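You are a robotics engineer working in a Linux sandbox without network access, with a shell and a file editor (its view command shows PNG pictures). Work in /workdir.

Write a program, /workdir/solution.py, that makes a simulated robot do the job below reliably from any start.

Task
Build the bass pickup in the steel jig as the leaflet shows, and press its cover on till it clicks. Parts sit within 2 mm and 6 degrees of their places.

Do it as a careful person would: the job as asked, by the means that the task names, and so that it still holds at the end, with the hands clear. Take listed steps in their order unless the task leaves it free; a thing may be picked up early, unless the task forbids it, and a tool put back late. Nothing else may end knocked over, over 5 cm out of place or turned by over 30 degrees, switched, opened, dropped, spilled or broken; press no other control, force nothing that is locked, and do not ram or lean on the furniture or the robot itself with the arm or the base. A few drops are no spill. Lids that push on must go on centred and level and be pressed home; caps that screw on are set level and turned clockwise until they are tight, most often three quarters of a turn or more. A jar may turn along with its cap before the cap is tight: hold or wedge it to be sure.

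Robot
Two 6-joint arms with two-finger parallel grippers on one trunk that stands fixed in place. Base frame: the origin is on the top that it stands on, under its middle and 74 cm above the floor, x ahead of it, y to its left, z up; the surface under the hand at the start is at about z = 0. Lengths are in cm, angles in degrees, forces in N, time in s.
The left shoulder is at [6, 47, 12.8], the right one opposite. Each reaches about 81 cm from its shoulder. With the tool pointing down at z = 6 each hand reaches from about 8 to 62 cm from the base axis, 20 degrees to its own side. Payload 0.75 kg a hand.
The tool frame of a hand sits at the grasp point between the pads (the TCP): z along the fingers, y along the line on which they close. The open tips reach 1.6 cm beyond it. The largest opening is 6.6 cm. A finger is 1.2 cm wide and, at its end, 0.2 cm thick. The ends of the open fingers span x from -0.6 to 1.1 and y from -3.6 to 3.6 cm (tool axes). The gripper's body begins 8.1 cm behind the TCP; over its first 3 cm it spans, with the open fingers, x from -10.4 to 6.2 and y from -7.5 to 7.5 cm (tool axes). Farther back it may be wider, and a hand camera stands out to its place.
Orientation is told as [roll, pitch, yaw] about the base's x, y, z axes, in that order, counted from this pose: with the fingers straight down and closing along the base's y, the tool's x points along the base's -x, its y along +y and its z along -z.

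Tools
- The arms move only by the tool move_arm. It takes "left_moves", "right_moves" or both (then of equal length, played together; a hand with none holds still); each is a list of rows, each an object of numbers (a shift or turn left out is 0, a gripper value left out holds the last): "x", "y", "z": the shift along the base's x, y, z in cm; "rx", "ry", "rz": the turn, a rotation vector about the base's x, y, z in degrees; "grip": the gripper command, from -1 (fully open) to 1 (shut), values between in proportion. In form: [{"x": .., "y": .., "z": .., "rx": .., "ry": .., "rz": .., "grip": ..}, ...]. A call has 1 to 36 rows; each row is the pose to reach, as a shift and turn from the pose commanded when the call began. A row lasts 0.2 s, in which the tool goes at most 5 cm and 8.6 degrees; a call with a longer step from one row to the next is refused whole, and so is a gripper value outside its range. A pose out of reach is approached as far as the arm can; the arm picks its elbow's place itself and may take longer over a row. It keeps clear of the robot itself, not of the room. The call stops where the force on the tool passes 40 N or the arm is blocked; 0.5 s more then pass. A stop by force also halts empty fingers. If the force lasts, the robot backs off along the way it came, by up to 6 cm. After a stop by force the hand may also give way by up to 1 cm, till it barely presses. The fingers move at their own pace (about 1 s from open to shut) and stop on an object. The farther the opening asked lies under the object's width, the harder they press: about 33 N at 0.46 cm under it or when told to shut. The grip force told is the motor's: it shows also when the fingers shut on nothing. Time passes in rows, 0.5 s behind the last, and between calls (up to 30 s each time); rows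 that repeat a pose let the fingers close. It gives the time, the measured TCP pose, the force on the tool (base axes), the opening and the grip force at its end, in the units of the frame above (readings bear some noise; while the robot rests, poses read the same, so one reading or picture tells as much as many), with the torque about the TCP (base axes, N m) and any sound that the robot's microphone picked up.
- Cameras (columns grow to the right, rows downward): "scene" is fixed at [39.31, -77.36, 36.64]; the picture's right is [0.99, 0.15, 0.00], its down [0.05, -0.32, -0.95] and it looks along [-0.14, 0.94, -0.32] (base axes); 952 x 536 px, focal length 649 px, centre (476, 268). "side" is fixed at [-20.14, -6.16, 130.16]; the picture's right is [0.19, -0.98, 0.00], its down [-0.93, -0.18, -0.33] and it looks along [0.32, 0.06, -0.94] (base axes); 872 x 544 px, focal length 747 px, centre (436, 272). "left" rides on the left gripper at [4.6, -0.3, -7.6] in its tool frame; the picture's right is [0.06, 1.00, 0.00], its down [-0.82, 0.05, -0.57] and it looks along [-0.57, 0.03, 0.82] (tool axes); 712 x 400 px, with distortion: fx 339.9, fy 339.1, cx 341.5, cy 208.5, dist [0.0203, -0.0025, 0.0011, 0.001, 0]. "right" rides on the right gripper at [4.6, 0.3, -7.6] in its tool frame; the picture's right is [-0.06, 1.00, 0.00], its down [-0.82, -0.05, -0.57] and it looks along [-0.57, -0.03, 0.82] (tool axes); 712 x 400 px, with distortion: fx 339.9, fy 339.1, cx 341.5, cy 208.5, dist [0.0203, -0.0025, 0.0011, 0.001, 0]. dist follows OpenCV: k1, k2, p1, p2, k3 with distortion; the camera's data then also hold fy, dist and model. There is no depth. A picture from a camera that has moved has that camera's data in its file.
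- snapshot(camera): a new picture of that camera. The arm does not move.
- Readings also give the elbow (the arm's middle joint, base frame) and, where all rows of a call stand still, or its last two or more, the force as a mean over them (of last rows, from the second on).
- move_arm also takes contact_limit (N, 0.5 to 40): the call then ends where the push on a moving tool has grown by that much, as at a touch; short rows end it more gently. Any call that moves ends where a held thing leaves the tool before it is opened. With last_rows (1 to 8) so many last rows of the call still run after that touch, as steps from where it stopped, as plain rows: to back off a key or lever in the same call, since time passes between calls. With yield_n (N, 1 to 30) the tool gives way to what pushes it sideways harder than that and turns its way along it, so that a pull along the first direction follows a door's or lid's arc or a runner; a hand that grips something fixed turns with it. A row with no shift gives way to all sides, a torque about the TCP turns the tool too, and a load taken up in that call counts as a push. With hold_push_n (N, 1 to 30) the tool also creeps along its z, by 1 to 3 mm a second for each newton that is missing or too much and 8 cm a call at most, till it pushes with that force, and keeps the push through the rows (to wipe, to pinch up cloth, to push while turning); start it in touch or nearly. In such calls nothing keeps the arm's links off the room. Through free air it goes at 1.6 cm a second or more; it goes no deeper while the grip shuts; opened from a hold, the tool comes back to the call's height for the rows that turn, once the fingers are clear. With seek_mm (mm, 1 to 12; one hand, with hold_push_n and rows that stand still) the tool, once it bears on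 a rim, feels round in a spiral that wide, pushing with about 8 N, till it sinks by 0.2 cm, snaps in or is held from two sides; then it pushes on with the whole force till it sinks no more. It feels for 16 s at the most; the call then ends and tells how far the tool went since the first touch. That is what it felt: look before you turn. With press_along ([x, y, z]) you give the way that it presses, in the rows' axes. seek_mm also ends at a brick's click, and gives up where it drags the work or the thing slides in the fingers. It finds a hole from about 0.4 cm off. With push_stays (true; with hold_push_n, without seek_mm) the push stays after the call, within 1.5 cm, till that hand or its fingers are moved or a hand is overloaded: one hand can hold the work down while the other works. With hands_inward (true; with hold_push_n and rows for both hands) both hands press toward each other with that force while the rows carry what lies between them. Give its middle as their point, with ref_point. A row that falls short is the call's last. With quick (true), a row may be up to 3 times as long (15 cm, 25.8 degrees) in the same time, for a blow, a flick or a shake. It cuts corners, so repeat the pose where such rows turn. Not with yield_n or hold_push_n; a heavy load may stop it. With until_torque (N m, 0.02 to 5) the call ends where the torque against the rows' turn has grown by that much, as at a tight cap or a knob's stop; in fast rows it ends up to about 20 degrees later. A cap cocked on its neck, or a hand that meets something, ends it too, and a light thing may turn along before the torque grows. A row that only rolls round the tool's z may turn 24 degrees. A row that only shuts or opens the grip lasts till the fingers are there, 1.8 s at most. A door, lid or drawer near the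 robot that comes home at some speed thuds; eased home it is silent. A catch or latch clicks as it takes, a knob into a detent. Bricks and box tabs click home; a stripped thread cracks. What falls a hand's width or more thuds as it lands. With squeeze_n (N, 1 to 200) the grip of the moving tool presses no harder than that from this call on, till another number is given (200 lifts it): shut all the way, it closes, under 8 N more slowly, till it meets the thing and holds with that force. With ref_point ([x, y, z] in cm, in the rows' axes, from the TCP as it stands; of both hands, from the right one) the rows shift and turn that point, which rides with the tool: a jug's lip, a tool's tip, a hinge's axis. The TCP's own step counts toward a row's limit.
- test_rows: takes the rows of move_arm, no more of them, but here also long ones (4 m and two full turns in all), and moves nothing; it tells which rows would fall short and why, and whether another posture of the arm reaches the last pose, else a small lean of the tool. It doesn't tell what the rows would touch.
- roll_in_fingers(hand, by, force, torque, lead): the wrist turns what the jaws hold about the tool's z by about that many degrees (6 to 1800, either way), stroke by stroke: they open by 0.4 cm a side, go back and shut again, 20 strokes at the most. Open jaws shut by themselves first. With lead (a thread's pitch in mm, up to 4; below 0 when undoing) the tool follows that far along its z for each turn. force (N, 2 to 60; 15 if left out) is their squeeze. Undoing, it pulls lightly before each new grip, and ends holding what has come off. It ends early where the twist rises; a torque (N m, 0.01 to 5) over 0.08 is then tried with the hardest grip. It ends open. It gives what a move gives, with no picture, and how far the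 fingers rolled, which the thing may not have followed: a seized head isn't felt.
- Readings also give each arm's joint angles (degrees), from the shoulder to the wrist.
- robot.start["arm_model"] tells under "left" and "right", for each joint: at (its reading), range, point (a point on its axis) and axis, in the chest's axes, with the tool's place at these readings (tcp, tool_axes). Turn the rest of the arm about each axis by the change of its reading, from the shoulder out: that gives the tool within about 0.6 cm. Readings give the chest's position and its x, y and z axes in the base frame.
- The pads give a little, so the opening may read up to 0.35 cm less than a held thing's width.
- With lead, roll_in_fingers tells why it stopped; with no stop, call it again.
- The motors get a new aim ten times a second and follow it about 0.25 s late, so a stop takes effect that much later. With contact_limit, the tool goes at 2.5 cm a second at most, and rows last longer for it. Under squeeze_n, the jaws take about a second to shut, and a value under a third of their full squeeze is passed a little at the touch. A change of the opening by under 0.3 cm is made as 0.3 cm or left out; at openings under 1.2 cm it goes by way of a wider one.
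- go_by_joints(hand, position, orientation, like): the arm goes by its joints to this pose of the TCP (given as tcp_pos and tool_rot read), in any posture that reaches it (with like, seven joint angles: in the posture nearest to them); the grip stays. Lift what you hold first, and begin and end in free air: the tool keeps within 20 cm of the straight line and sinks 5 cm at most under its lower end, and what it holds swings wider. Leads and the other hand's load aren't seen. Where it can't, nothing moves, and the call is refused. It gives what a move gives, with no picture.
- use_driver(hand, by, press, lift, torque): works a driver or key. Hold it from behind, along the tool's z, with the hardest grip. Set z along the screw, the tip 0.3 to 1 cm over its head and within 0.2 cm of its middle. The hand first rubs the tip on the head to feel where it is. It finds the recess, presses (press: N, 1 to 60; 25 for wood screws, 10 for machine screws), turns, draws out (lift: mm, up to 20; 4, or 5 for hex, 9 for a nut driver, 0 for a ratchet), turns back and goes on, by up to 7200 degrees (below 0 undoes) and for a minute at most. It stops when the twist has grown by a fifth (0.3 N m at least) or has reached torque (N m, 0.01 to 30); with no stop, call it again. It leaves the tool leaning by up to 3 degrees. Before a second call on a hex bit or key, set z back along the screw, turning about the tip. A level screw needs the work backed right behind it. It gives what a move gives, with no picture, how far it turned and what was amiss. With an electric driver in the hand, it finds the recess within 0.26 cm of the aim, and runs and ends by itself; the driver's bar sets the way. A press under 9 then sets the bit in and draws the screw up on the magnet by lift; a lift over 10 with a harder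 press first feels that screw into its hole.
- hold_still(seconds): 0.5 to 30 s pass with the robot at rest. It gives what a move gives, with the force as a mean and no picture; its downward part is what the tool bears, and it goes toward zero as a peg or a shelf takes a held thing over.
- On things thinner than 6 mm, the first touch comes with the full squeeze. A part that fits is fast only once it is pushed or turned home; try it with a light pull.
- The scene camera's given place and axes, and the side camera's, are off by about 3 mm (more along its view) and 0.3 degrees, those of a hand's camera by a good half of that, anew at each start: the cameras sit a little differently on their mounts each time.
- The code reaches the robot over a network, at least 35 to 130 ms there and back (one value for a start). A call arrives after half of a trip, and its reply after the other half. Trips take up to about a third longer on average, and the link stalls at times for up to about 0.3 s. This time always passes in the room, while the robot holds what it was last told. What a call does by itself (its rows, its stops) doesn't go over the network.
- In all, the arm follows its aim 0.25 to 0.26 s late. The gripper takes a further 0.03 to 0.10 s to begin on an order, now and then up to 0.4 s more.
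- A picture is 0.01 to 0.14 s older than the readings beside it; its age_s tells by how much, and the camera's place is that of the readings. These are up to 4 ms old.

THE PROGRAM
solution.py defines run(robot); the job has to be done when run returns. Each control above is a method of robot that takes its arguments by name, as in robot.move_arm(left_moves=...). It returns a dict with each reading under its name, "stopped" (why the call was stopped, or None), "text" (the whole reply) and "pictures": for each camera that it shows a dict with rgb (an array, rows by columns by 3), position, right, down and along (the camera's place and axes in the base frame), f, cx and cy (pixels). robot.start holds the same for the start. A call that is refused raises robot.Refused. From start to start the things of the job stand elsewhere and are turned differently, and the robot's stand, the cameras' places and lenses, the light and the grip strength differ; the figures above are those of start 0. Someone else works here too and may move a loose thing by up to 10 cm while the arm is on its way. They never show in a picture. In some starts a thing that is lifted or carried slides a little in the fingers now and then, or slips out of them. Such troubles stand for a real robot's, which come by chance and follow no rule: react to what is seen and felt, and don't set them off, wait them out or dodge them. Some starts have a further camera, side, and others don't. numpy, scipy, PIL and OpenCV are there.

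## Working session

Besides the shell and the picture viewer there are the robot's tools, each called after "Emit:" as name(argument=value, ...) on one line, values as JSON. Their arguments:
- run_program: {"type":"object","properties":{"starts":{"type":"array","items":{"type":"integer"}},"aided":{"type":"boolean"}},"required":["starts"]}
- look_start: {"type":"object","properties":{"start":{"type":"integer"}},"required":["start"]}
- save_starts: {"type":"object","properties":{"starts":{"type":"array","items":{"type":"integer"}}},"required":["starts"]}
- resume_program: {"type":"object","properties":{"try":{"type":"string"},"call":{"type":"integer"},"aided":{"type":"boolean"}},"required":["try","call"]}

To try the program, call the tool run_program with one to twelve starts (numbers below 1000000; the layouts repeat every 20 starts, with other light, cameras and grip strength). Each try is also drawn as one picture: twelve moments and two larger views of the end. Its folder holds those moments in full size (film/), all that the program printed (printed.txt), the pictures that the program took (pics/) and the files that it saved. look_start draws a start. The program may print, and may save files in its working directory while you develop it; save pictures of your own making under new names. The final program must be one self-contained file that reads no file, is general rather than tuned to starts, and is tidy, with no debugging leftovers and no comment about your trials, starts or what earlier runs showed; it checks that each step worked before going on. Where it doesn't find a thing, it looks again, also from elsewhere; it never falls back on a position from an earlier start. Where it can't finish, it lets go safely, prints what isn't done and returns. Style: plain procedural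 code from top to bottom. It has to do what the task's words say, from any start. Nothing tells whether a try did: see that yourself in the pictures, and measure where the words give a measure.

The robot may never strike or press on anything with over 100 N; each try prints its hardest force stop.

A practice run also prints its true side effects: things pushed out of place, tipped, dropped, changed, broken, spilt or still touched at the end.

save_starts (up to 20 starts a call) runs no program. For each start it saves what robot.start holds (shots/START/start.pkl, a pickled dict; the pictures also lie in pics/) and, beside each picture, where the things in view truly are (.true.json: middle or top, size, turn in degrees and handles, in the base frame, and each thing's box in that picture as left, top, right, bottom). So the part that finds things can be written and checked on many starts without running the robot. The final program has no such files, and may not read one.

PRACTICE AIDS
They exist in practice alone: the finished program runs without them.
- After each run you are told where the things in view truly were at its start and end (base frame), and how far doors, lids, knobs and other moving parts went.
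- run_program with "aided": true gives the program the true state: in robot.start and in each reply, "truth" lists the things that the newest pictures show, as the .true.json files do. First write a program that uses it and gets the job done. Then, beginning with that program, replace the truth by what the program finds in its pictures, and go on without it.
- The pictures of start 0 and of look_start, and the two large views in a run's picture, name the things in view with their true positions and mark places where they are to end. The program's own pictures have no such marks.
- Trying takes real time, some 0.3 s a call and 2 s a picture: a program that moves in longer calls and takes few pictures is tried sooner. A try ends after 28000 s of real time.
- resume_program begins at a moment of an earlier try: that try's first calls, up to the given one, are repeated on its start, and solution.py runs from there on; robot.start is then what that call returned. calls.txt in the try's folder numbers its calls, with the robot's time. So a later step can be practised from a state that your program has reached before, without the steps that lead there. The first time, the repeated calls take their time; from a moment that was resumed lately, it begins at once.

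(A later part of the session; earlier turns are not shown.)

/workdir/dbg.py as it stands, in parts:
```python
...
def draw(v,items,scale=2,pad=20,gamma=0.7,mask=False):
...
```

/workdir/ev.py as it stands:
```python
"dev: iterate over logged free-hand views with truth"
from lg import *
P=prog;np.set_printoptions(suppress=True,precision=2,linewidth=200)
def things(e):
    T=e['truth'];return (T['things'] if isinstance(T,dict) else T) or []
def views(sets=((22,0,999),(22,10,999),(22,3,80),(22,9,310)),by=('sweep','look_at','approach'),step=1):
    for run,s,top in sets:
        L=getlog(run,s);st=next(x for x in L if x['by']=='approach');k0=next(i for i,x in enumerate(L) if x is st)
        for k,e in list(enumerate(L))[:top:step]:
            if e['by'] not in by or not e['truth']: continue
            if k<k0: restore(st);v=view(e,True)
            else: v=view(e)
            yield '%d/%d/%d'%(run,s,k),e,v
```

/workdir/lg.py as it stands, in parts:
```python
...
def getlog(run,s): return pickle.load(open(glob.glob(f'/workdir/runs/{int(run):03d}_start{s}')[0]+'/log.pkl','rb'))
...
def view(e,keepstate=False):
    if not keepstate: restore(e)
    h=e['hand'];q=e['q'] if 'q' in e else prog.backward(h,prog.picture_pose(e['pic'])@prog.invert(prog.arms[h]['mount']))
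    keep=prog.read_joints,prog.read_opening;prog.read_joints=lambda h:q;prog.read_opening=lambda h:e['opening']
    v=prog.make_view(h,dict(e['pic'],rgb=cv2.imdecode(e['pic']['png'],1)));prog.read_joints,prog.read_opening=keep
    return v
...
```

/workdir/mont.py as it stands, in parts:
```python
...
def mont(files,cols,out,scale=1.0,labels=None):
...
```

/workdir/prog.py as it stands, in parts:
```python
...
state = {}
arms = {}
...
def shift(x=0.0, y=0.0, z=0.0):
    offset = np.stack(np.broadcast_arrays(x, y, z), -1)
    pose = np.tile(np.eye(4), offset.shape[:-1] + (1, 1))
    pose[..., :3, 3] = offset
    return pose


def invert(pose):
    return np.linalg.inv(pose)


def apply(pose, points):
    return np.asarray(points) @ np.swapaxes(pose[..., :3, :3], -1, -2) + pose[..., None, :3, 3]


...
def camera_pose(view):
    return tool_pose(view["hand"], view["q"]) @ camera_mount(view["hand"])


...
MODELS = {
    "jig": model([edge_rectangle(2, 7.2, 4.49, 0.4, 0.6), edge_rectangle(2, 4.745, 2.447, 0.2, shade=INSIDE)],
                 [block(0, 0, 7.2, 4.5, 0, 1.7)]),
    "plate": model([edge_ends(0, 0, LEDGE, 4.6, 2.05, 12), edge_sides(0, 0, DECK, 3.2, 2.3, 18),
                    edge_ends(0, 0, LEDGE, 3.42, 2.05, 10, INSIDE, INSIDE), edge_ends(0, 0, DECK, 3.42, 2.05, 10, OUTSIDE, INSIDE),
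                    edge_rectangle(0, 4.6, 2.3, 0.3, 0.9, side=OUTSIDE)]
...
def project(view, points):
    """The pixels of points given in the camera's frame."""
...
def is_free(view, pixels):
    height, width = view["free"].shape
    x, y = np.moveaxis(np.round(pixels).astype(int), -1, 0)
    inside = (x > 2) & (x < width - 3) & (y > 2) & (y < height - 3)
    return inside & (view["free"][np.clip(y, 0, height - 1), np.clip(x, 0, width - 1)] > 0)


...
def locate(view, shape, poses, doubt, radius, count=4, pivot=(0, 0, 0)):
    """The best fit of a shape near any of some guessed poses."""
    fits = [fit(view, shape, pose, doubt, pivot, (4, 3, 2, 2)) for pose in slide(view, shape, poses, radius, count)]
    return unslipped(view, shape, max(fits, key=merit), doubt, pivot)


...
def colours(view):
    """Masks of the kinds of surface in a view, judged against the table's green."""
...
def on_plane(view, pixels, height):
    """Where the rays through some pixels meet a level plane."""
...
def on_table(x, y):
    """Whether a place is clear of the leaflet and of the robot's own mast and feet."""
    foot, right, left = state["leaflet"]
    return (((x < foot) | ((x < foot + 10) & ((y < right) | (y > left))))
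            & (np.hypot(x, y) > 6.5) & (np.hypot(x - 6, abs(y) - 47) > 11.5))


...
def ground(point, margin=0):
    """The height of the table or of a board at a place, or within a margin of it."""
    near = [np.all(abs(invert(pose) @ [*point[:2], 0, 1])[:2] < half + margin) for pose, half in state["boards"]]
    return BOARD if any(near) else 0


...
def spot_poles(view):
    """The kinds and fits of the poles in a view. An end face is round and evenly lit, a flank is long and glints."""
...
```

View /workdir/tmp/v.png

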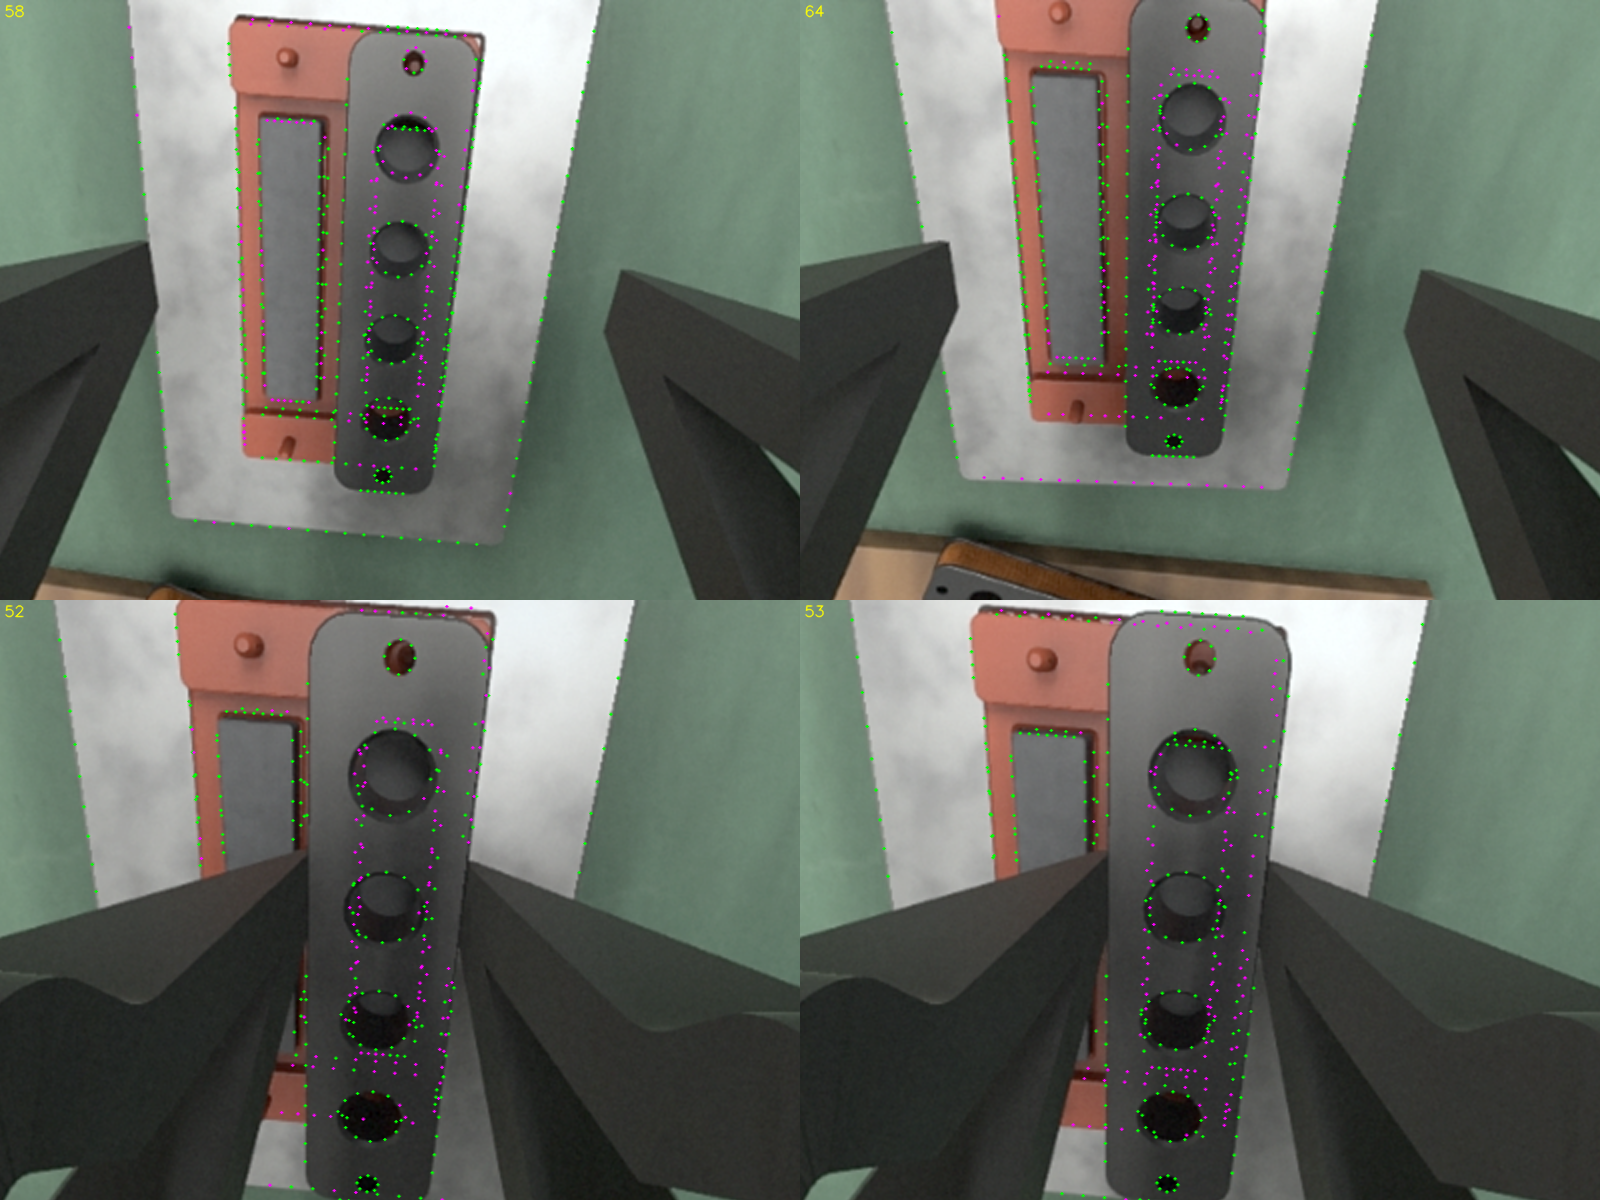

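```bash
cd /workdir && grep -H " seated [cbp][oal][^l]" runs/02[126]_start*/log.txt | sed 's/runs.//; s/.log.txt//' | awk '{$1=$1};1' | cut -c1-150 | sort -k6,6 -s | awk '{print}' | grep -v "seated pole" | grep -v None | sed 's/ #[0-9]* / /' | head -90
```

```text
022_start0: 288 v53 seated bar mm [-0.2 -0.5 0.1] deg [ 0. -0.5 0. ] sh 0.86/193 | est-true [-0.2 0. 0. ] tilt 1/0
022_start0: 368 v75 seated bar mm [-0.1 0.2 -0.4] deg [-0.2 0.9 0. ] sh 0.82/246 | est-true [-0.3 0.1 -0. ] tilt 1/0
022_start10: 225 v51 seated bar mm [-0.1 -0.1 -0.1] deg [-0.6 -0.4 0.4] sh 0.98/54 | est-true [-0.1 -0. 0. ] tilt 1/0
022_start10: 292 v63 seated bar mm [0.2 0.5 0.3] deg [-0.2 -0. -0. ] sh 0.98/54 | est-true [-0.1 0. 0. ] tilt 0/0
022_start3: 234 v37 seated bar mm [-0.3 -0.3 -0.6] deg [ 0. -0.5 0.4] sh 0.97/192 | est-true [-0.4 -0.2 -0. ] tilt 1/0
022_start3: 276 v43 seated bar mm [0.2 0.2 0.1] deg [-0.3 0.1 -0.1] sh 0.92/244 | est-true [-0.4 -0.1 0. ] tilt 0/0
022_start9: 494 v116 seated bar mm [ 0.1 -0.2 -0.4] deg [-0.6 -0.3 -0.4] sh 1.00/54 | est-true [-0.3 -0. -0. ] tilt 1/0
022_start9: 756 v190 seated bar mm [-0.4 0. 0.2] deg [0. 0.1 0. ] sh 1.00/54 | est-true [-0.4 0.1 0. ] tilt 0/0
026_start1: 222 v40 seated bar mm [-0.5 -0.3 -0.2] deg [-0. -0.6 0.1] sh 0.96/192 | est-true [ 0.4 0.1 -0. ] tilt 1/0
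026_start1: 267 v47 seated bar mm [0.2 0.2 0.1] deg [-0.1 0.4 0.6] sh 0.89/230 | est-true [0.4 0.2 0. ] tilt 0/0
026_start3: 214 v35 seated bar mm [ 0.1 -0.7 -0.2] deg [-0.2 -0.3 0.1] sh 0.95/195 | est-true [-0.4 -0.2 -0. ] tilt 0/0
026_start3: 278 v49 seated bar mm [ 0.1 0. -0.2] deg [ 0.3 0.2 -0. ] sh 1.00/54 | est-true [-0.4 -0. -0. ] tilt 0/0
026_start7: 222 v41 seated bar mm [-0. -0.2 -0. ] deg [-0.3 -0.5 -0.2] sh 0.99/195 | est-true [-0.6 -0.1 0. ] tilt 1/0
026_start7: 254 v47 seated bar mm [-0.2 -0.1 -0.2] deg [-0. -0.2 0. ] sh 0.88/248 | est-true [-0.6 -0.2 -0. ] tilt 0/0
026_start9: 215 v37 seated bar mm [-0.4 -0.1 -0.6] deg [-0.3 -0.7 0. ] sh 0.97/194 | est-true [-0.3 0. -0. ] tilt 1/0
026_start9: 256 v44 seated bar mm [-0.1 0.4 -0. ] deg [0.1 0.1 0.1] sh 1.00/54 | est-true [-0.3 0.1 0. ] tilt 0/0
022_start0: 409 v82 seated coil mm [-0.2 0.5 1.1] deg [-0. 0.5 0. ] sh 0.93/122 | est-true [-0.3 0.1 0.1] tilt 0/0
022_start0: 461 v91 seated coil mm [-0.1 0.8 0.6] deg [-0.4 -0.1 -0.1] sh 0.91/124 | est-true [-0.2 -0. 0. ] tilt 0/0
022_start10: 336 v73 seated coil mm [-0.4 -0.8 1.1] deg [0. 0.8 0. ] sh 0.97/118 | est-true [-0.2 0.1 0.1] tilt 1/0
022_start10: 394 v80 seated coil mm [0.2 0.5 0.3] deg [-0.4 0. 0.3] sh 0.86/148 | est-true [-0. -0. -0.] tilt 0/0
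022_start3: 357 v65 seated coil mm [-1.4 -0.1 3.5] deg [0.1 5.7 0. ] sh 0.83/192 | est-true [-0.4 1.7 -0.1] tilt 6/6
022_start9: 812 v200 seated coil mm [-0.1 0.3 1.2] deg [ 0.1 0.5 -0.1] sh 0.95/125 | est-true [-0.3 0. 0.1] tilt 1/0
022_start9: 988 v248 seated coil mm [-0.1 0.5 0.7] deg [-0.4 -0. 0.3] sh 0.96/119 | est-true [-0.4 0.2 0. ] tilt 0/0
026_start1: 327 v58 seated coil mm [-1.3 -0.2 3.3] deg [-0.1 1.7 -0.5] sh 0.84/124 | est-true [ 0.3 -0. 0.3] tilt 2/0
026_start1: 360 v64 seated coil mm [ 1.9 -0.3 2. ] deg [0.6 0.4 0.2] sh 0.93/117 | est-true [0.4 0.2 0.1] tilt 1/0
026_start1: 408 v75 seated coil mm [ 1.3 -0.3 1.8] deg [-0.2 0.5 -0.2] sh 0.79/197 | est-true [0.4 0.1 0.1] tilt 1/0
026_start1: 446 v83 seated coil mm [-1.5 0. 2.1] deg [0.5 0.5 0. ] sh 0.93/118 | est-true [ 0.4 -0. 0.2] tilt 1/0
026_start1: 481 v90 seated coil mm [-0.5 0.3 2.1] deg [ 0.2 1.1 -0.1] sh 0.92/118 | est-true [0.3 0. 0.2] tilt 1/0
026_start1: 527 v100 seated coil mm [ 1.6 -0.5 1.4] deg [ 0.9 0.1 -0. ] sh 0.91/113 | est-true [0.4 0.2 0.1] tilt 1/0
026_start1: 585 v107 seated coil mm [ 0.1 0.1 -0. ] deg [ 0.3 -0. 0.1] sh 0.96/113 | est-true [ 0.5 0.2 -0.1] tilt 0/0
026_start3: 319 v57 seated coil mm [ 0. -0.6 1.1] deg [-0.8 0.2 -0.1] sh 0.93/198 | est-true [-0.4 -0.2 0.1] tilt 1/0
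026_start3: 358 v63 seated coil mm [0.6 0.1 1.3] deg [-0.3 0.2 0.2] sh 0.90/118 | est-true [-0.4 -0.1 0.1] tilt 0/0
026_start7: 286 v53 seated coil mm [-0.3 -0.2 1.7] deg [-0.2 1. 0.2] sh 0.95/126 | est-true [-0.6 -0.2 0.1] tilt 1/0
026_start7: 322 v60 seated coil mm [-0.9 -0.1 1.6] deg [-0.2 0.7 0. ] sh 0.95/200 | est-true [-0.6 -0.1 0.1] tilt 1/0
026_start7: 354 v66 seated coil mm [-0.8 -0.6 1.4] deg [-0.2 0.6 0.2] sh 0.99/124 | est-true [-0.7 -0.1 0.1] tilt 1/0
026_start7: 399 v74 seated coil mm [1. 0.1 1.3] deg [-0.7 0.5 0.1] sh 0.96/118 | est-true [-0.7 -0. 0.1] tilt 1/0
026_start9: 294 v50 seated coil mm [-0.6 -0.2 1.4] deg [-0.1 0.6 0.3] sh 0.89/123 | est-true [-0.3 0.1 0.1] tilt 1/0
026_start9: 333 v57 seated coil mm [ 1. -0. 1.2] deg [-0.6 0.3 0. ] sh 0.96/118 | est-true [-0.4 0.2 0.1] tilt 1/0
026_start3: 936 v156 seated cover mm [ 1.1 -0. 6.4] deg [0.1 3.1 0.1] sh 0.92/153 | est-true [-0.5 -0.1 0.1] tilt 3/3
026_start3: 972 v162 seated cover mm [ 0.2 -0.5 2.5] deg [-0. 0. 0.4] sh 0.91/153 | est-true [-0.5 -0.1 0.1] tilt 0/0
026_start7: 951 v145 seated cover mm [1.4 0.1 6.5] deg [0.4 3.1 0.1] sh 0.88/153 | est-true [-0.6 -0.1 0.1] tilt 3/3
026_start7: 997 v154 seated cover mm [ 0.1 -0.4 2.6] deg [0.2 0.1 0.2] sh 1.00/47 | est-true [-0.6 -0.1 0.1] tilt 0/0
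026_start9: 852 v142 seated cover mm [1.7 0.3 2.7] deg [-0.3 0.2 0.1] sh 1.00/53 | est-true [-0.3 0.1 0.1] tilt 0/0
022_start10:1283 v215 seated cover mm [ 0.1 -0.6 2.6] deg [ 0.1 -0.5 0.3] sh 1.00/52 | est-true [-0.1 -0.2 0.1] tilt 1/0
022_start0: 210 v38 seated plate mm [-0.5 -0.4 1. ] deg [-1. 0.3 -0.4] sh 1.00/72 | est-true [-0.2 0. 0.1] tilt 1/0
022_start10: 188 v43 seated plate mm [ 0.3 -0.2 -0.3] deg [-0.2 -0.6 0.1] sh 1.00/71 | est-true [-0.1 0. 0. ] tilt 1/0
022_start3: 190 v31 seated plate mm [-0.5 -0.4 1. ] deg [-0.3 0.4 -0.1] sh 0.97/77 | est-true [-0.3 -0.3 0.1] tilt 0/0
022_start9: 202 v39 seated plate mm [ 0.4 -0.3 0.8] deg [-0.4 -0.2 -0. ] sh 0.94/177 | est-true [-0.3 0.1 0.1] tilt 0/0
026_start1: 178 v30 seated plate mm [ 0.7 -0. -0.3] deg [ 0.1 -0.6 -0.1] sh 1.00/74 | est-true [0.4 0.2 0. ] tilt 1/0
026_start3: 180 v29 seated plate mm [-0.6 -0.5 1.1] deg [-0.4 0.6 -0.1] sh 0.99/78 | est-true [-0.4 -0.2 0.2] tilt 1/0
026_start7: 190 v35 seated plate mm [ 0.2 -0. -0.1] deg [-0.1 -0.5 -0.2] sh 1.00/79 | est-true [-0.6 -0.1 0. ] tilt 0/0
026_start9: 168 v29 seated plate mm [-0.5 0.2 -0.4] deg [-0.1 0.9 0. ] sh 0.93/177 | est-true [-0.3 0.1 0. ] tilt 1/0
```

```bash
cd /workdir && cat > t25.py <<'EOF'
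from ev import *
ims=[]
for run,s,k in ((26,1,52),(26,1,58),(26,7,51),(26,9,48),(26,3,53),(22,10,66),(26,9,37),(26,7,47)):
    e=getlog(run,s)[k];v=view(e);w=[f for f in e['fits'] if f[0]=='work'][0][2]
    if run<26: w=w@P.state['offset']
    im=(255*(v['image'][:,:,::-1]/255)**.8).astype(np.uint8);best=[]
    for x in P.PINS:
        for y in P.ROWS:
            c=P.project(v,P.apply(w,[[x,y,3.1]]))[0]
            if 25<c[0]<680 and 25<c[1]<370 and P.colours(v)['red'][int(c[1]),int(c[0])]: best.append(c)
    for c in best[:2]:
        x,y=c.astype(int);ims.append(cv2.resize(im[y-25:y+25,x-25:x+25],None,fx=6,fy=6,interpolation=cv2.INTER_CUBIC))
mont(ims,5,'tmp/v.png',1)
EOF
python3 t25.py; grep -v settle runs/026_start7/log.txt | sed -n '/PART cover/,$p' | cut -c1-200 | head -40
```

```text
 910 #493 v139 PART cover 0
 919 #495 v140   again 0.05 cover [34.95 -8.82  2.25] sh 0.98/177 | est-true [-0.7 -0.1  0.2] tilt 0/0
 923 #497 v141   again 0.03 cover [34.95 -8.85  2.24] sh 0.91/177 | est-true [-0.8 -0.1  0.1] tilt 0/0
 930 #501 v141  picked right w 5.0 pinch [-3.13 -0.    1.49] axis [ 0.14 -0.   -0.99] q [56. 21. 99. -4. 50. 19.]
 934 #503 v142    held mm [ 0.1 -0.3 -0.2] deg [-0.  -0.  -0.2] sh 0.88/167 pinch [-3.14  0.01  1.52] w 5.0
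 934 #503 v142   aim side 0.24 h 2.82 work [0.4 0.2 0.2] off [-0.4  0.5] sh 0.86/56 | est-true [-0.7 -0.2  0.2] tilt 0/0 F [0.4, 1.2, -2.0]
 938 #506 v143    held mm [-0.  0.  0.] deg [ 0.   0.1 -0. ] sh 0.86/167 pinch [-3.14  0.01  1.51] w 5.0
 938 #506 v143   aim side 0.07 h 2.48 work [0.1 0.2 0.5] off [-0.4  0.5] sh 0.93/57 | est-true [-0.7 -0.1  0.2] tilt 0/0 F [-3.4, -7.4, -2.0]
 938 #506 v143    lift 0.00
 942 #508 v144    held mm [ 0.1  0.  -0.1] deg [-0.  -0.1 -0. ] sh 0.88/167 pinch [-3.14  0.01  1.52] w 5.0
 942 #508 v144   aim side 0.11 h 1.50 work [0.4 0.1 0.6] off [-0.4  0.5] sh 1.00/44 | est-true [-0.7 -0.1  0.2] tilt 0/1 F [2.9, 8.2, 1.4]
 945 #509 v144   lowered True
 951 #513 v145  seated cover mm [1.4 0.1 6.5] deg [0.4 3.1 0.1] sh 0.88/153 | est-true [-0.6 -0.1  0.1] tilt 3/3
 951 #513 v145 TROUBLE in inspect the cover sits badly
 951 #513 v145 PART cover 0
 955 #515 v146   again 0.01 cover [29.32  8.04  3.81] sh 0.95/177 | est-true [-0.6 -0.2  0.1] tilt 3/3
 959 #517 v147   again 0.06 cover [29.32  8.05  3.87] sh 0.87/177 | est-true [-0.6 -0.1  0.2] tilt 3/3
 968 #522 v147  picked right w 5.0 pinch [-3.1  -0.    1.47] axis [ 0.14 -0.   -0.99] q [ 66.  46.  51.   1.  76. -26.]
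 971 #524 v148    held mm [ 0.3 -0.1  0.1] deg [-0.   0.1 -0.1] sh 0.88/167 pinch [-3.14  0.01  1.46] w 5.0
 971 #524 v148   aim side 0.19 h 2.70 work [0.2 0.  0.2] off [-0.4  0.5] sh 0.86/56 | est-true [-0.6 -0.2  0.2] tilt 0/0 F [4.1, 9.8, 2.2]
 975 #527 v149    held mm [ 0. -0. -0.] deg [-0. -0. -0.] sh 0.90/167 pinch [-3.14  0.    1.46] w 5.0
 975 #527 v149   aim side 0.11 h 2.20 work [0.2 0.1 0.2] off [-0.4  0.5] sh 0.98/41 | est-true [-0.7 -0.1  0.2] tilt 0/0 F [-1.3, -1.1, -1.7]
 978 #530 v150    held mm [-0.  0.  0.] deg [ 0.  0. -0.] sh 0.87/167 pinch [-3.14  0.    1.46] w 5.0
 978 #530 v150   aim side 0.07 h 2.57 work [ 0.5 -0.1  0.4] off [-0.4  0.5] sh 0.88/57 | est-true [-0.6 -0.   0.2] tilt 0/0 F [-2.4, -5.2, -3.2]
 978 #530 v150    lift 0.00
 982 #532 v151    held mm [ 0. -0. -0.] deg [-0.1  0.   0. ] sh 0.88/167 pinch [-3.14  0.    1.46] w 5.0
 982 #532 v151   aim side 0.20 h 2.25 work [0.2 0.1 0.1] off [-0.4  0.5] sh 0.80/55 | est-true [-0.6 -0.2  0.1] tilt 0/1 F [-3.5, -8.1, -1.9]
 986 #535 v152    held mm [ 0.  0. -0.] deg [ 0. -0.  0.] sh 0.88/167 pinch [-3.14  0.    1.46] w 5.0
 986 #535 v152   aim side 0.16 h 1.99 work [ 0.3 -0.   0.3] off [-0.4  0.5] sh 0.88/59 | est-true [-0.6 -0.1  0.2] tilt 0/1 F [-2.2, -3.7, -1.3]
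 988 #537 v153    held mm [ 0.  0. -0.] deg [0. 0. 0.] sh 0.87/167 pinch [-3.14  0.    1.46] w 5.0
 988 #537 v153   aim side 0.13 h 1.78 work [0.1 0.1 0.6] off [-0.4  0.5] sh 0.97/59 | est-true [-0.7 -0.1  0.2] tilt 0/1 F [1.9, 6.0, 0.7]
 991 #538 v153   lowered True
 997 #542 v154  seated cover mm [ 0.1 -0.4  2.6] deg [0.2 0.1 0.2] sh 1.00/47 | est-true [-0.6 -0.1  0.1] tilt 0/0
 997 #542 v154 PART press 0
1014 #550 v155 PUSH 22 ['stopped', 'text', 'time', 'left_tcp_pos', 'left_tool_rot', 'left_force', 'left_mean force', 'left_ft_torque', 'left_gripper_width', 'left_grip_force', 'left_joint angles', 'le
1021 #552 v155 clicked True
```

View /workdir/tmp/v.png

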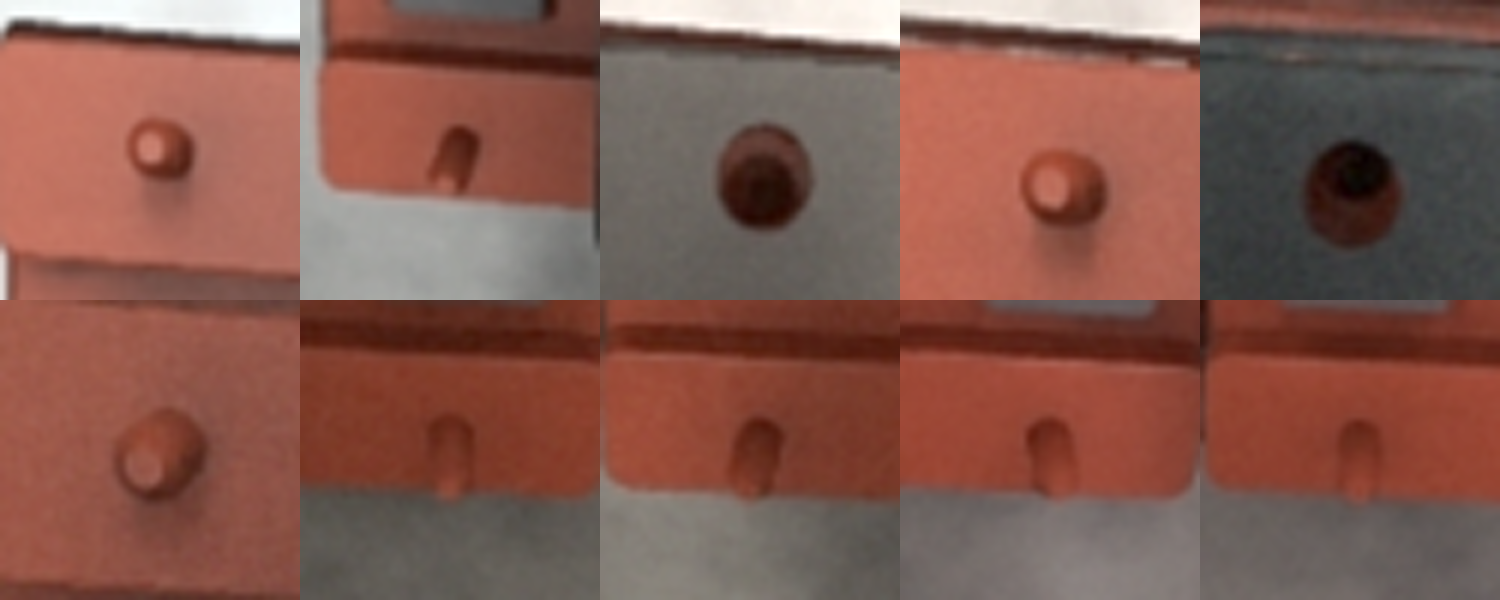

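```bash
cd /workdir && for s in 1 9 3; do grep -B2 -A1 "not where" runs/026_start$s/log.txt | grep -v "^--" | grep -v "TROUBLE\|PART"| cut -c1-170; echo; done; grep -B5 -A6 "missed" runs/026_start7/log.txt | cut -c1-200
```

```text
 629 #356 v114   again inf pole [27.49 -6.87  1.94] sh 0.79/24 | est-true [0.7 0.3 0.1] tilt 0/0
 643 #362 v116  looked about [27.49 -6.87  1.94] co[ 39.5 -19.6   2.2]0.95 po[ 11.9 -21.2   1. ]0.71 po[ 20.6 -23.9   1. ]0.71 po[ 22.8 -20.1   2. ]0.71 po[ 28.4 -18.9   
 797 #448 v141   again inf pole [ 28.35 -18.86   2.18] sh 0.77/24 | est-true [1.  0.4 0.4] tilt 0/0
 804 #452 v143  looked about [ 28.35 -18.86   2.18] co[ 39.5 -19.6   2.3]0.95 po[ 20.1 -10.2   2.3]0.71 po[36.8 -4.1  1.9]0.71 po[27.6 -6.8  2.1]0.71 po[ 28.4 -18.9   1.9
 808 #454 v144   again inf pole [ 20.13 -10.18   2.31] sh 0.79/24 | est-true [-1.2  2.7  0.5] tilt 0/0
 813 #458 v146  looked about [ 20.13 -10.18   2.31] co[ 39.5 -19.6   2.3]0.95 po[36.8 -4.1  1.9]0.71 po[27.5 -6.7  2. ]0.71 po[ 28.4 -18.9   1.9]0.71 po[ 22.1 -12.4   2. 
 820 #461 v147   again inf pole [36.82 -4.09  1.88] sh 0.74/24 | est-true [0.8 0.5 0.1] tilt 0/0
 830 #466 v149  looked about [36.82 -4.09  1.88] co[ 39.5 -19.7   2.3]0.95 po[27.5 -6.9  2.1]0.71 po[ 28.4 -18.9   2. ]0.71 po[ 22.1 -12.4   2. ]0.71 po[36.7 -4.3  1.7]0.
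 838 #470 v151   again inf pole [27.5  -6.88  2.04] sh 0.76/24 | est-true [0.7 0.3 0.2] tilt 0/0
 844 #474 v153  looked about [27.5  -6.88  2.04] co[ 39.5 -19.6   2.2]0.95 po[ 28.3 -18.9   1.9]0.71 po[ 22.1 -12.5   1.9]0.71 po[36.8 -4.2  1.9]0.71 po[27.6 -6.8  2. ]0.

 515 #283 v88   again inf pole [ 25.44 -30.14   1.96] sh 0.79/24 | est-true [-0.2  0.1  0.2] tilt 0/0
 521 #287 v90  looked about [ 25.44 -30.14   1.96] co[ 29.7 -20.3   2.3]0.94 po[ 29.4 -29.6   1.9]0.71 po[ 11.  -20.8   0.9]0.71 po[ 40.2 -14.    0.9]0.71 po[ 38.5 -28.4 
 568 #312 v97   again inf pole [ 11.04 -20.77   0.89] sh 0.79/24 | est-true [-0.3 -0.1 -0. ] tilt 0/0
 573 #316 v99  looked about [ 11.04 -20.77   0.89] co[ 29.7 -20.3   2.3]0.94 po[ 40.2 -14.    0.9]0.71 po[ 38.5 -28.3   1.9]0.71 po[ 25.4 -30.1   1.9]0.71 po[ 11.  -20.8 
 583 #320 v100   again inf pole [ 40.19 -14.     0.92] sh 0.74/24 | est-true [-0.1  0.2  0. ] tilt 0/0
 595 #326 v102  looked about [ 40.19 -14.     0.92] co[ 29.7 -20.3   2.3]0.94 po[ 38.5 -28.3   1.9]0.71 po[ 25.4 -30.1   1.9]0.71 po[ 11.  -20.8   1. ]0.71 po[ 40.1 -14. 
 682 #373 v116   again inf pole [ 11.04 -20.77   0.95] sh 0.75/24 | est-true [-0.3 -0.1  0.1] tilt 0/0
 687 #377 v118  looked about [ 11.04 -20.77   0.95] co[ 29.7 -20.3   2.3]0.94 po[ 40.1 -14.    1.1]0.71 po[ 11.  -20.8   0.9]0.71
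 698 #381 v119   again inf pole [ 40.11 -13.96   1.06] sh 0.69/24 | est-true [-0.2  0.2  0.2] tilt 0/0
 709 #387 v121  looked about [ 40.11 -13.96   1.06] co[ 29.7 -20.3   2.3]0.94 po[ 11.  -20.8   0.9]0.71 po[ 40.1 -14.    1. ]0.71

 683 #376 v117   again inf pole [ 26.61 -25.3    1.73] sh 0.71/24 | est-true [-0.6 -0.2 -0.1] tilt 0/0
 689 #380 v119  looked about [ 26.61 -25.3    1.73] co[ 33.  -25.9   2. ]0.95 ly[27.4 -7.4  0.5]0.69 po[ 26.6 -25.3   1.6]0.71
 696 #384 v121   again inf pole [ 26.63 -25.3    1.66] sh 0.79/24 | est-true [-0.6 -0.2 -0.1] tilt 0/0
 702 #388 v123  looked about [ 26.63 -25.3    1.66] co[ 33.  -25.9   2. ]0.95 ly[27.4 -7.4  0.5]0.69 po[ 26.6 -25.3   1.6]0.71

 443 #246 v80 PART pole 1
 453 #250 v81   again 0.55 pole [ 25.97 -19.39   1.94] sh 0.86/24 | est-true [-0.9  0.3  0.1] tilt 1/0
 456 #252 v82   again 1.43 pole [ 26.58 -18.53   2.9 ] sh 1.00/24 | est-true [-1.9 -1.9  1.1] tilt 1/0
 459 #254 v83   again 0.19 pole [ 26.68 -18.46   2.77] sh 1.00/24 | est-true [-1.8 -1.9  1. ] tilt 1/0
 464 #257 v83    settle mm [-0.2 -1.   0.2] [-0.1  0.1  0.2]
 466 #258 v83 TROUBLE in pick_up the fingers missed the pole
 475 #264 v85  looked about [ 27.28 -18.43   4.65] co[35.  -8.7  2.3]0.95 po[ 14.1 -17.6   0.9]0.71 ly[ 17.8 -17.9   0.5]0.76 po[ 27.6 -16.7   1.9]0.71 po[19.5 -8.1  1.9]0.71 po[ 32.8 -17.4   1.8]0.71
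 475 #264 v85 PART pole 1
 479 #266 v86   again 0.08 pole [ 14.16 -17.56   0.88] sh 1.00/24 | est-true [-0.7 -0.2 -0. ] tilt 0/0
 482 #268 v87   again 0.03 pole [ 14.18 -17.55   0.91] sh 0.87/24 | est-true [-0.7 -0.1  0. ] tilt 0/0
 488 #271 v87    settle mm [-0.1 -0.2 -0.1] [ 0.1 -0.2 -0. ]
 490 #272 v87  picked right w 0.78 pinch [ 0.01 -0.    1.31] axis [-0.14 -0.   -0.99] q [ 69.   6. 125.   9.  50.  61.]
```

```bash
cd /workdir && cat > t26.py <<'EOF'
from ev import *
ims=[]
for s,k in ((1,114),(1,141),(1,147),(9,119),(9,100),(3,117),(7,81),(7,82)):
    e=getlog(26,s)[k];v=view(e);w=[f for f in e['fits'] if f[0]=='again'][0][2]
    m=P.locate(v,P.MODELS['pole'],[w],[.5,.5,.35,.02,.02,.01],int(300/w[2,3]),2,(0,0,1.8))
    print(s,k,m['share'],w[2,3],[(kk,round(mm['share'],2),P.project(v,P.apply(mm['pose'],[[0,0,1.8]]))[0]) for kk,mm in P.spot_poles(v)])
    im=draw(v,[(P.MODELS['pole'],m['pose'])],scale=4,pad=None);c=(P.project(v,P.apply(w,[[0,0,1.8]]))[0]*4).astype(int)
    ims.append(im[max(c[1]-190,0):c[1]+190,c[0]-190:c[0]+190])
mont(ims,4,'tmp/v.png',1)
EOF
python3 t26.py
```

```text
1 114 0.7916667 16.97198767712878 [('pole', np.float32(1.0), array([530.3 ,  23.32]))]
1 141 0.77266186 13.293414637767066 []
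1 147 0.7432931 17.064812474132736 [('pole', np.float32(1.0), array([560.41,  78.61]))]
9 119 0.68902725 16.651014161001562 []
9 100 0.73740596 16.811729163509135 [('pole', np.float32(1.0), array([691.77, 135.64]))]
3 117 0.7083333 12.818765360243802 []
7 81 0.7916667 16.43184581592036 [('pole', np.float32(1.0), array([416.82, 141.54])), ('pole', np.float32(1.0), array([399.83, 238.11])), ('lying pole', np.float32(0.78), array([319.31, 286.54]))]
7 82 1.0 11.995582936203146 [('pole', np.float32(0.96), array([398.58, 290.84])), ('lying pole', np.float32(0.67), array([299.87, 341.72]))]
```

View /workdir/tmp/v.png

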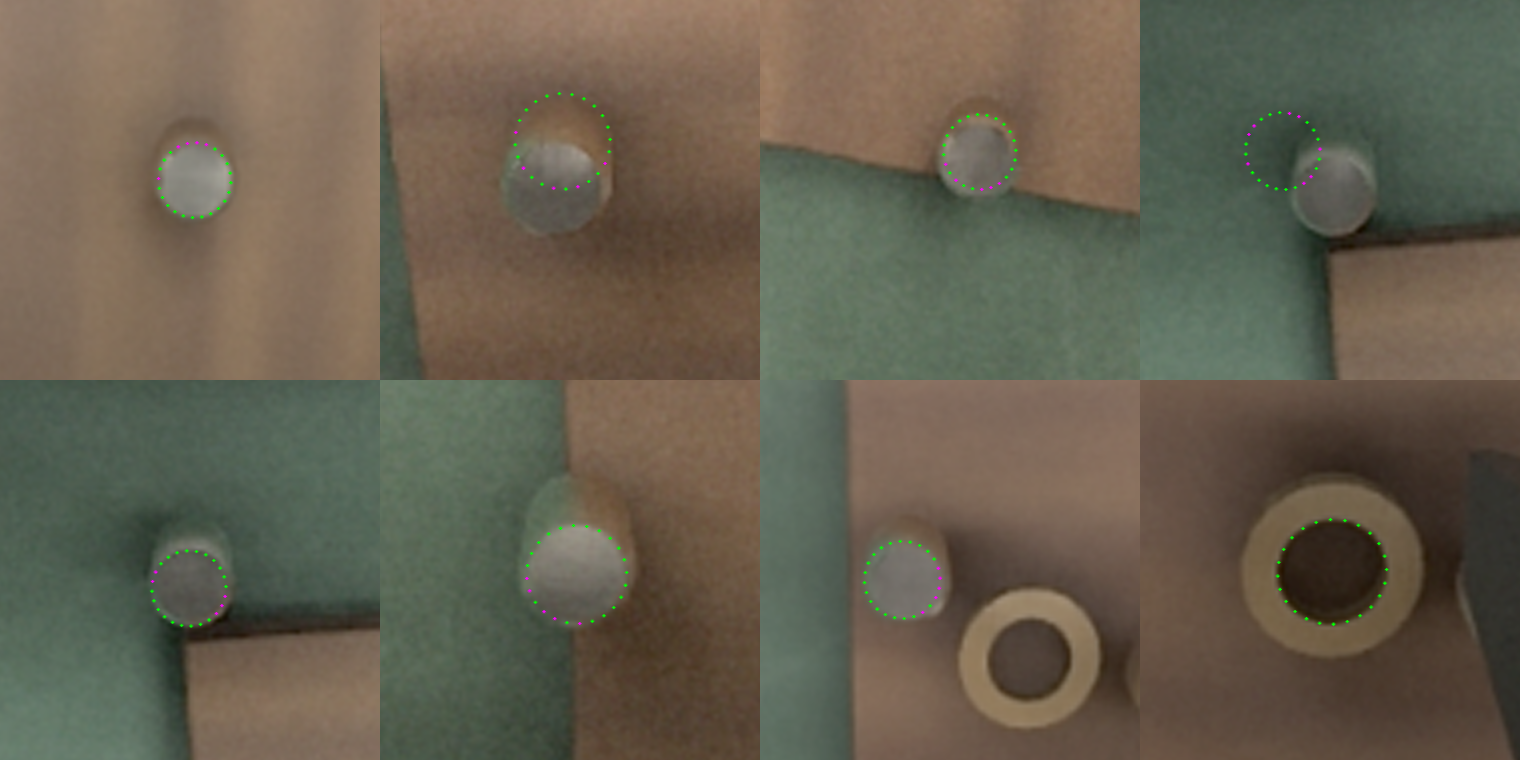

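```bash
cd /workdir && cat > t27.py <<'EOF'
from ev import *
from prog import *
rows=[];tags=[]
for tag,e,v in views(sets=((26,1,999),(26,3,999),(26,7,999),(26,9,999),(22,0,200),(22,10,999))):
    cam=camera_pose(v);to_camera=invert(cam);T=[t for t in things(e) if t['name']=='pole piece']
    mask=cv2.morphologyEx((colours(v)['steel']*v['free']).astype(np.uint8),cv2.MORPH_OPEN,np.ones((3,3)))
    _,lab,stats,middles=cv2.connectedComponentsWithStats(mask);hit=set()
    for i,(area,middle) in enumerate(zip(stats[:,4],middles)):
        if not i or area>4000: continue
        z=ground(on_plane(v,middle,2.25)[0])+1.8;p=on_plane(v,middle,z)[0];d=(to_camera@[*p,1])[2];scale=340/max(d,3)
        if scale<7 or not .1<area/scale**2<3 or not on_table(*p[:2]) or np.hypot(*(p[:2]-state['jig'][:2]))<8: continue
        yy,xx=np.nonzero(lab==i);pts=on_plane(v,np.c_[xx,yy],z)[:,:2];w=np.sqrt(np.maximum(np.linalg.eigvalsh(np.cov(pts.T)),1e-6))
        wp=np.sqrt(np.maximum(np.linalg.eigvalsh(np.cov(xx,yy)+np.eye(2)/12),1e-6));fill=area/(4*np.pi*wp.prod())
        cls=-1
        for j,t in enumerate(T):
            top=np.array(t['centre'])+[0,0,.9 if t['tilt']<45 else .3];px=project(v,apply(to_camera,[top]))[0]
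            if np.linalg.norm(px-middle)<1.5*scale: cls=int(t['tilt']>45);hit.add(j)
        ring=cv2.dilate((lab==i).astype(np.uint8),np.ones((5,5)))>0
        cut=(v['free'][ring]==0).any() or xx.min()<2 or yy.min()<2 or xx.max()>709 or yy.max()>397
        g=v['image'].mean(2)[yy,xx]
        st=to_camera@shift(*p)@shift(z=-1.8)
        m=locate(v,MODELS['pole'],[st],[1,1,.35,.02,.02,.01],4,2)
        rows.append((cls,cut,d,2*w[0],2*w[1],w[1]/w[0],fill,np.percentile(g,90)/np.median(g),m['share']));tags.append((tag,middle))
    for j,t in enumerate(T):
        pc=apply(to_camera,[t['centre']]);px=project(v,pc+[[-.7,0,0],[.7,0,0],[0,1.2,0],[0,-1.2,0]])
        if j not in hit and is_free(v,px).all() and pc[0,2]<25 and np.hypot(*(np.array(t['centre'][:2])-state['jig'][:2]))>8: print('noblob',tag,t['centre'],t['tilt'],px.mean(0))
R=np.array(rows);pickle.dump((R,tags),open('tmp/blobs.pkl','wb'))
for cls in (0,1,-1):
    S=R[(R[:,0]==cls)&(R[:,1]==0)];print(cls,len(S))
    for j,n in enumerate('d r0 r1 ratio fill shine share'.split()): print('  ',n,np.percentile(S[:,j+2],[0,2,5,25,50,75,95,98,100]))
EOF
time python3 t27.py | tail -60
```

```text
noblob 26/1/109 [19.9, -8.0, 1.8] 0 [354.48 111.08]
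noblob 26/1/118 [11.1, -21.6, 0.9] 0 [321.35 111.29]
noblob 26/1/124 [19.6, -24.3, 0.9] 0 [319.48 100.8 ]
noblob 26/1/141 [27.4, -19.3, 1.8] 0 [322.26  99.85]
noblob 26/1/144 [36.0, -4.6, 1.8] 0 [432.92 335.44]
noblob 26/1/151 [26.8, -7.2, 1.8] 0 [326.69 112.55]
noblob 26/1/151 [36.0, -4.6, 1.8] 0 [396.58 305.12]
noblob 26/3/111 [22.3, -24.7, 1.8] 0 [344.15 143.68]
noblob 26/7/81 [26.9, -19.7, 1.8] 0 [351.12 123.96]
noblob 26/7/87 [14.9, -17.4, 0.9] 0 [344.99 146.82]
noblob 26/7/93 [33.6, -17.2, 1.8] 0 [340.56 282.46]
noblob 26/7/108 [33.6, -17.2, 1.8] 0 [347.03 147.6 ]
noblob 26/9/71 [10.6, -25.1, 0.9] 0 [340.47 115.56]
noblob 26/9/72 [10.6, -25.1, 0.9] 0 [337.01 138.14]
noblob 26/9/82 [29.5, -29.7, 1.8] 0 [293.83 356.47]
noblob 26/9/88 [25.6, -30.2, 1.8] 0 [341.57 135.45]
noblob 26/9/100 [40.3, -14.2, 0.9] 0 [348.7  103.56]
noblob 26/9/110 [25.6, -30.2, 1.8] 0 [338.86 132.02]
noblob 26/9/119 [40.3, -14.2, 0.9] 0 [345.35 102.1 ]
noblob 26/9/123 [11.3, -20.7, 0.9] 0 [343.75 142.39]
noblob 26/9/128 [40.3, -14.2, 0.9] 0 [346.66 105.23]
noblob 22/0/92 [34.0, -13.7, 1.8] 0 [522.71 361.61]
noblob 22/0/93 [16.8, -24.7, 0.9] 0 [343.16 130.56]
noblob 22/0/104 [34.0, -13.7, 1.8] 0 [464.96 364.48]
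noblob 22/0/105 [17.4, -20.8, 0.9] 0 [341.04 130.98]
noblob 22/0/136 [34.0, -13.7, 1.8] 0 [349.85 138.34]
noblob 22/0/155 [34.4, -25.7, 1.8] 0 [350.04 132.18]
noblob 22/0/168 [35.4, -20.3, 1.8] 0 [350.5  131.69]
noblob 22/10/83 [18.4, -25.2, 0.9] 0 [313.48 150.32]
noblob 22/10/109 [49.5, -15.6, 1.8] 0 [378.01 320.43]
0 379
   d [ 9.81 11.03 11.35 15.32 22.35 26.35 28.39 28.88 30.66]
   r0 [0.16 0.22 0.27 0.34 0.39 0.44 0.48 0.49 0.51]
   r1 [0.27 0.33 0.35 0.38 0.41 0.45 0.5  0.51 0.53]
   ratio [1.   1.01 1.01 1.03 1.05 1.11 1.34 1.65 2.68]
   fill [0.76 0.89 0.93 0.97 0.98 0.99 0.99 1.   1.  ]
   shine [1.   1.   1.01 1.02 1.03 1.05 1.21 1.3  1.53]
   share [0.71 0.86 0.92 1.   1.   1.   1.   1.   1.  ]
1 85
   d [ 9.73 10.12 10.27 14.01 19.16 24.93 28.48 30.1  39.42]
   r0 [0.14 0.21 0.23 0.26 0.29 0.33 0.38 0.4  0.44]
   r1 [0.3  0.62 0.74 0.82 0.85 0.88 0.93 0.96 1.03]
   ratio [2.03 2.12 2.2  2.51 2.85 3.18 3.74 3.93 4.81]
   fill [0.81 0.82 0.88 0.93 0.95 0.96 0.97 0.97 0.97]
   shine [1.43 1.45 1.47 1.54 1.59 1.68 1.76 1.83 1.86]
   share [0.26 0.33 0.38 0.47 0.55 0.62 0.72 0.78 0.86]
-1 43
   d [ 9.01  9.12  9.28  9.76 14.5  23.3  30.49 30.85 31.09]
   r0 [0.14 0.15 0.15 0.3  0.45 0.58 0.69 0.76 0.78]
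   r1 [0.2  0.33 0.37 0.57 0.7  1.15 1.46 1.64 2.01]
   ratio [1.06 1.06 1.25 1.54 1.82 2.3  3.55 3.86 4.23]
   fill [0.53 0.58 0.61 0.77 0.87 0.9  0.94 0.96 0.96]
   shine [1.   1.   1.   1.03 1.04 1.05 1.11 1.13 1.14]
   share [0.2  0.23 0.28 0.39 0.46 0.57 0.68 0.77 1.  ]
real	1m21.799s
user	1m20.102s
sys	0m0.943s
```

```bash
cd /workdir && cat > t28.py <<'EOF'
from ev import *
from prog import *
ims=[]
for run,s,k,x,y in ((26,1,109,354,111),(26,1,141,322,100),(26,1,151,326,112),(26,1,144,432,335),(26,3,111,344,143),(26,7,81,351,124),(26,7,93,340,282),(26,9,71,340,115),(26,9,82,293,356),(26,9,100,348,103),(22,0,92,522,361),(22,0,136,350,138),(22,10,83,313,150),(22,10,109,378,320)):
    e=getlog(run,s)[k];v=view(e);c=colours(v)
    logs=np.log(cv2.GaussianBlur(v["image"],(0,0),1.0)+6)
    tone=np.dstack([logs[...,0]-logs[...,1],logs[...,2]-logs[...,1],logs[...,1]])-arms[v['hand']]['table tone']
    sl=np.s_[max(y-38,0):y+38,x-38:x+38];t=tone[sl]
    a=(255*(v['image'][sl][:,:,::-1]/255)**.7).astype(np.uint8)
    grey=(t[...,1]>.09)&(t[...,0]>.1)&(t[...,0]<.45)
    b=a.copy();b[grey]=(255,0,0);b[c['steel'][sl]]=(0,255,255);b[v['free'][sl]==0]=0
    print(run,s,k,np.median(t[grey],0) if grey.any() else None)
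    ims.append(cv2.resize(np.hstack([a,b]),None,fx=2.5,fy=2.5,interpolation=cv2.INTER_NEAREST))
mont(ims,4,'tmp/v.png',1)
EOF
python3 t28.py
```

```text
26 1 109 [ 0.29  0.12 -0.37]
26 1 141 [ 0.27  0.1  -0.32]
26 1 151 [ 0.26  0.1  -0.51]
26 1 144 [0.27 0.09 0.37]
26 3 111 [ 0.27  0.1  -0.54]
26 7 81 [ 0.27  0.1  -0.37]
26 7 93 [ 0.26  0.09 -0.04]
26 9 71 [ 0.27  0.1  -0.38]
26 9 82 [0.27 0.1  0.15]
26 9 100 [ 0.27  0.1  -0.42]
22 0 92 [0.28 0.09 0.25]
22 0 136 [ 0.27  0.1  -0.61]
22 10 83 [ 0.27  0.11 -0.53]
22 10 109 [0.27 0.09 0.12]
```

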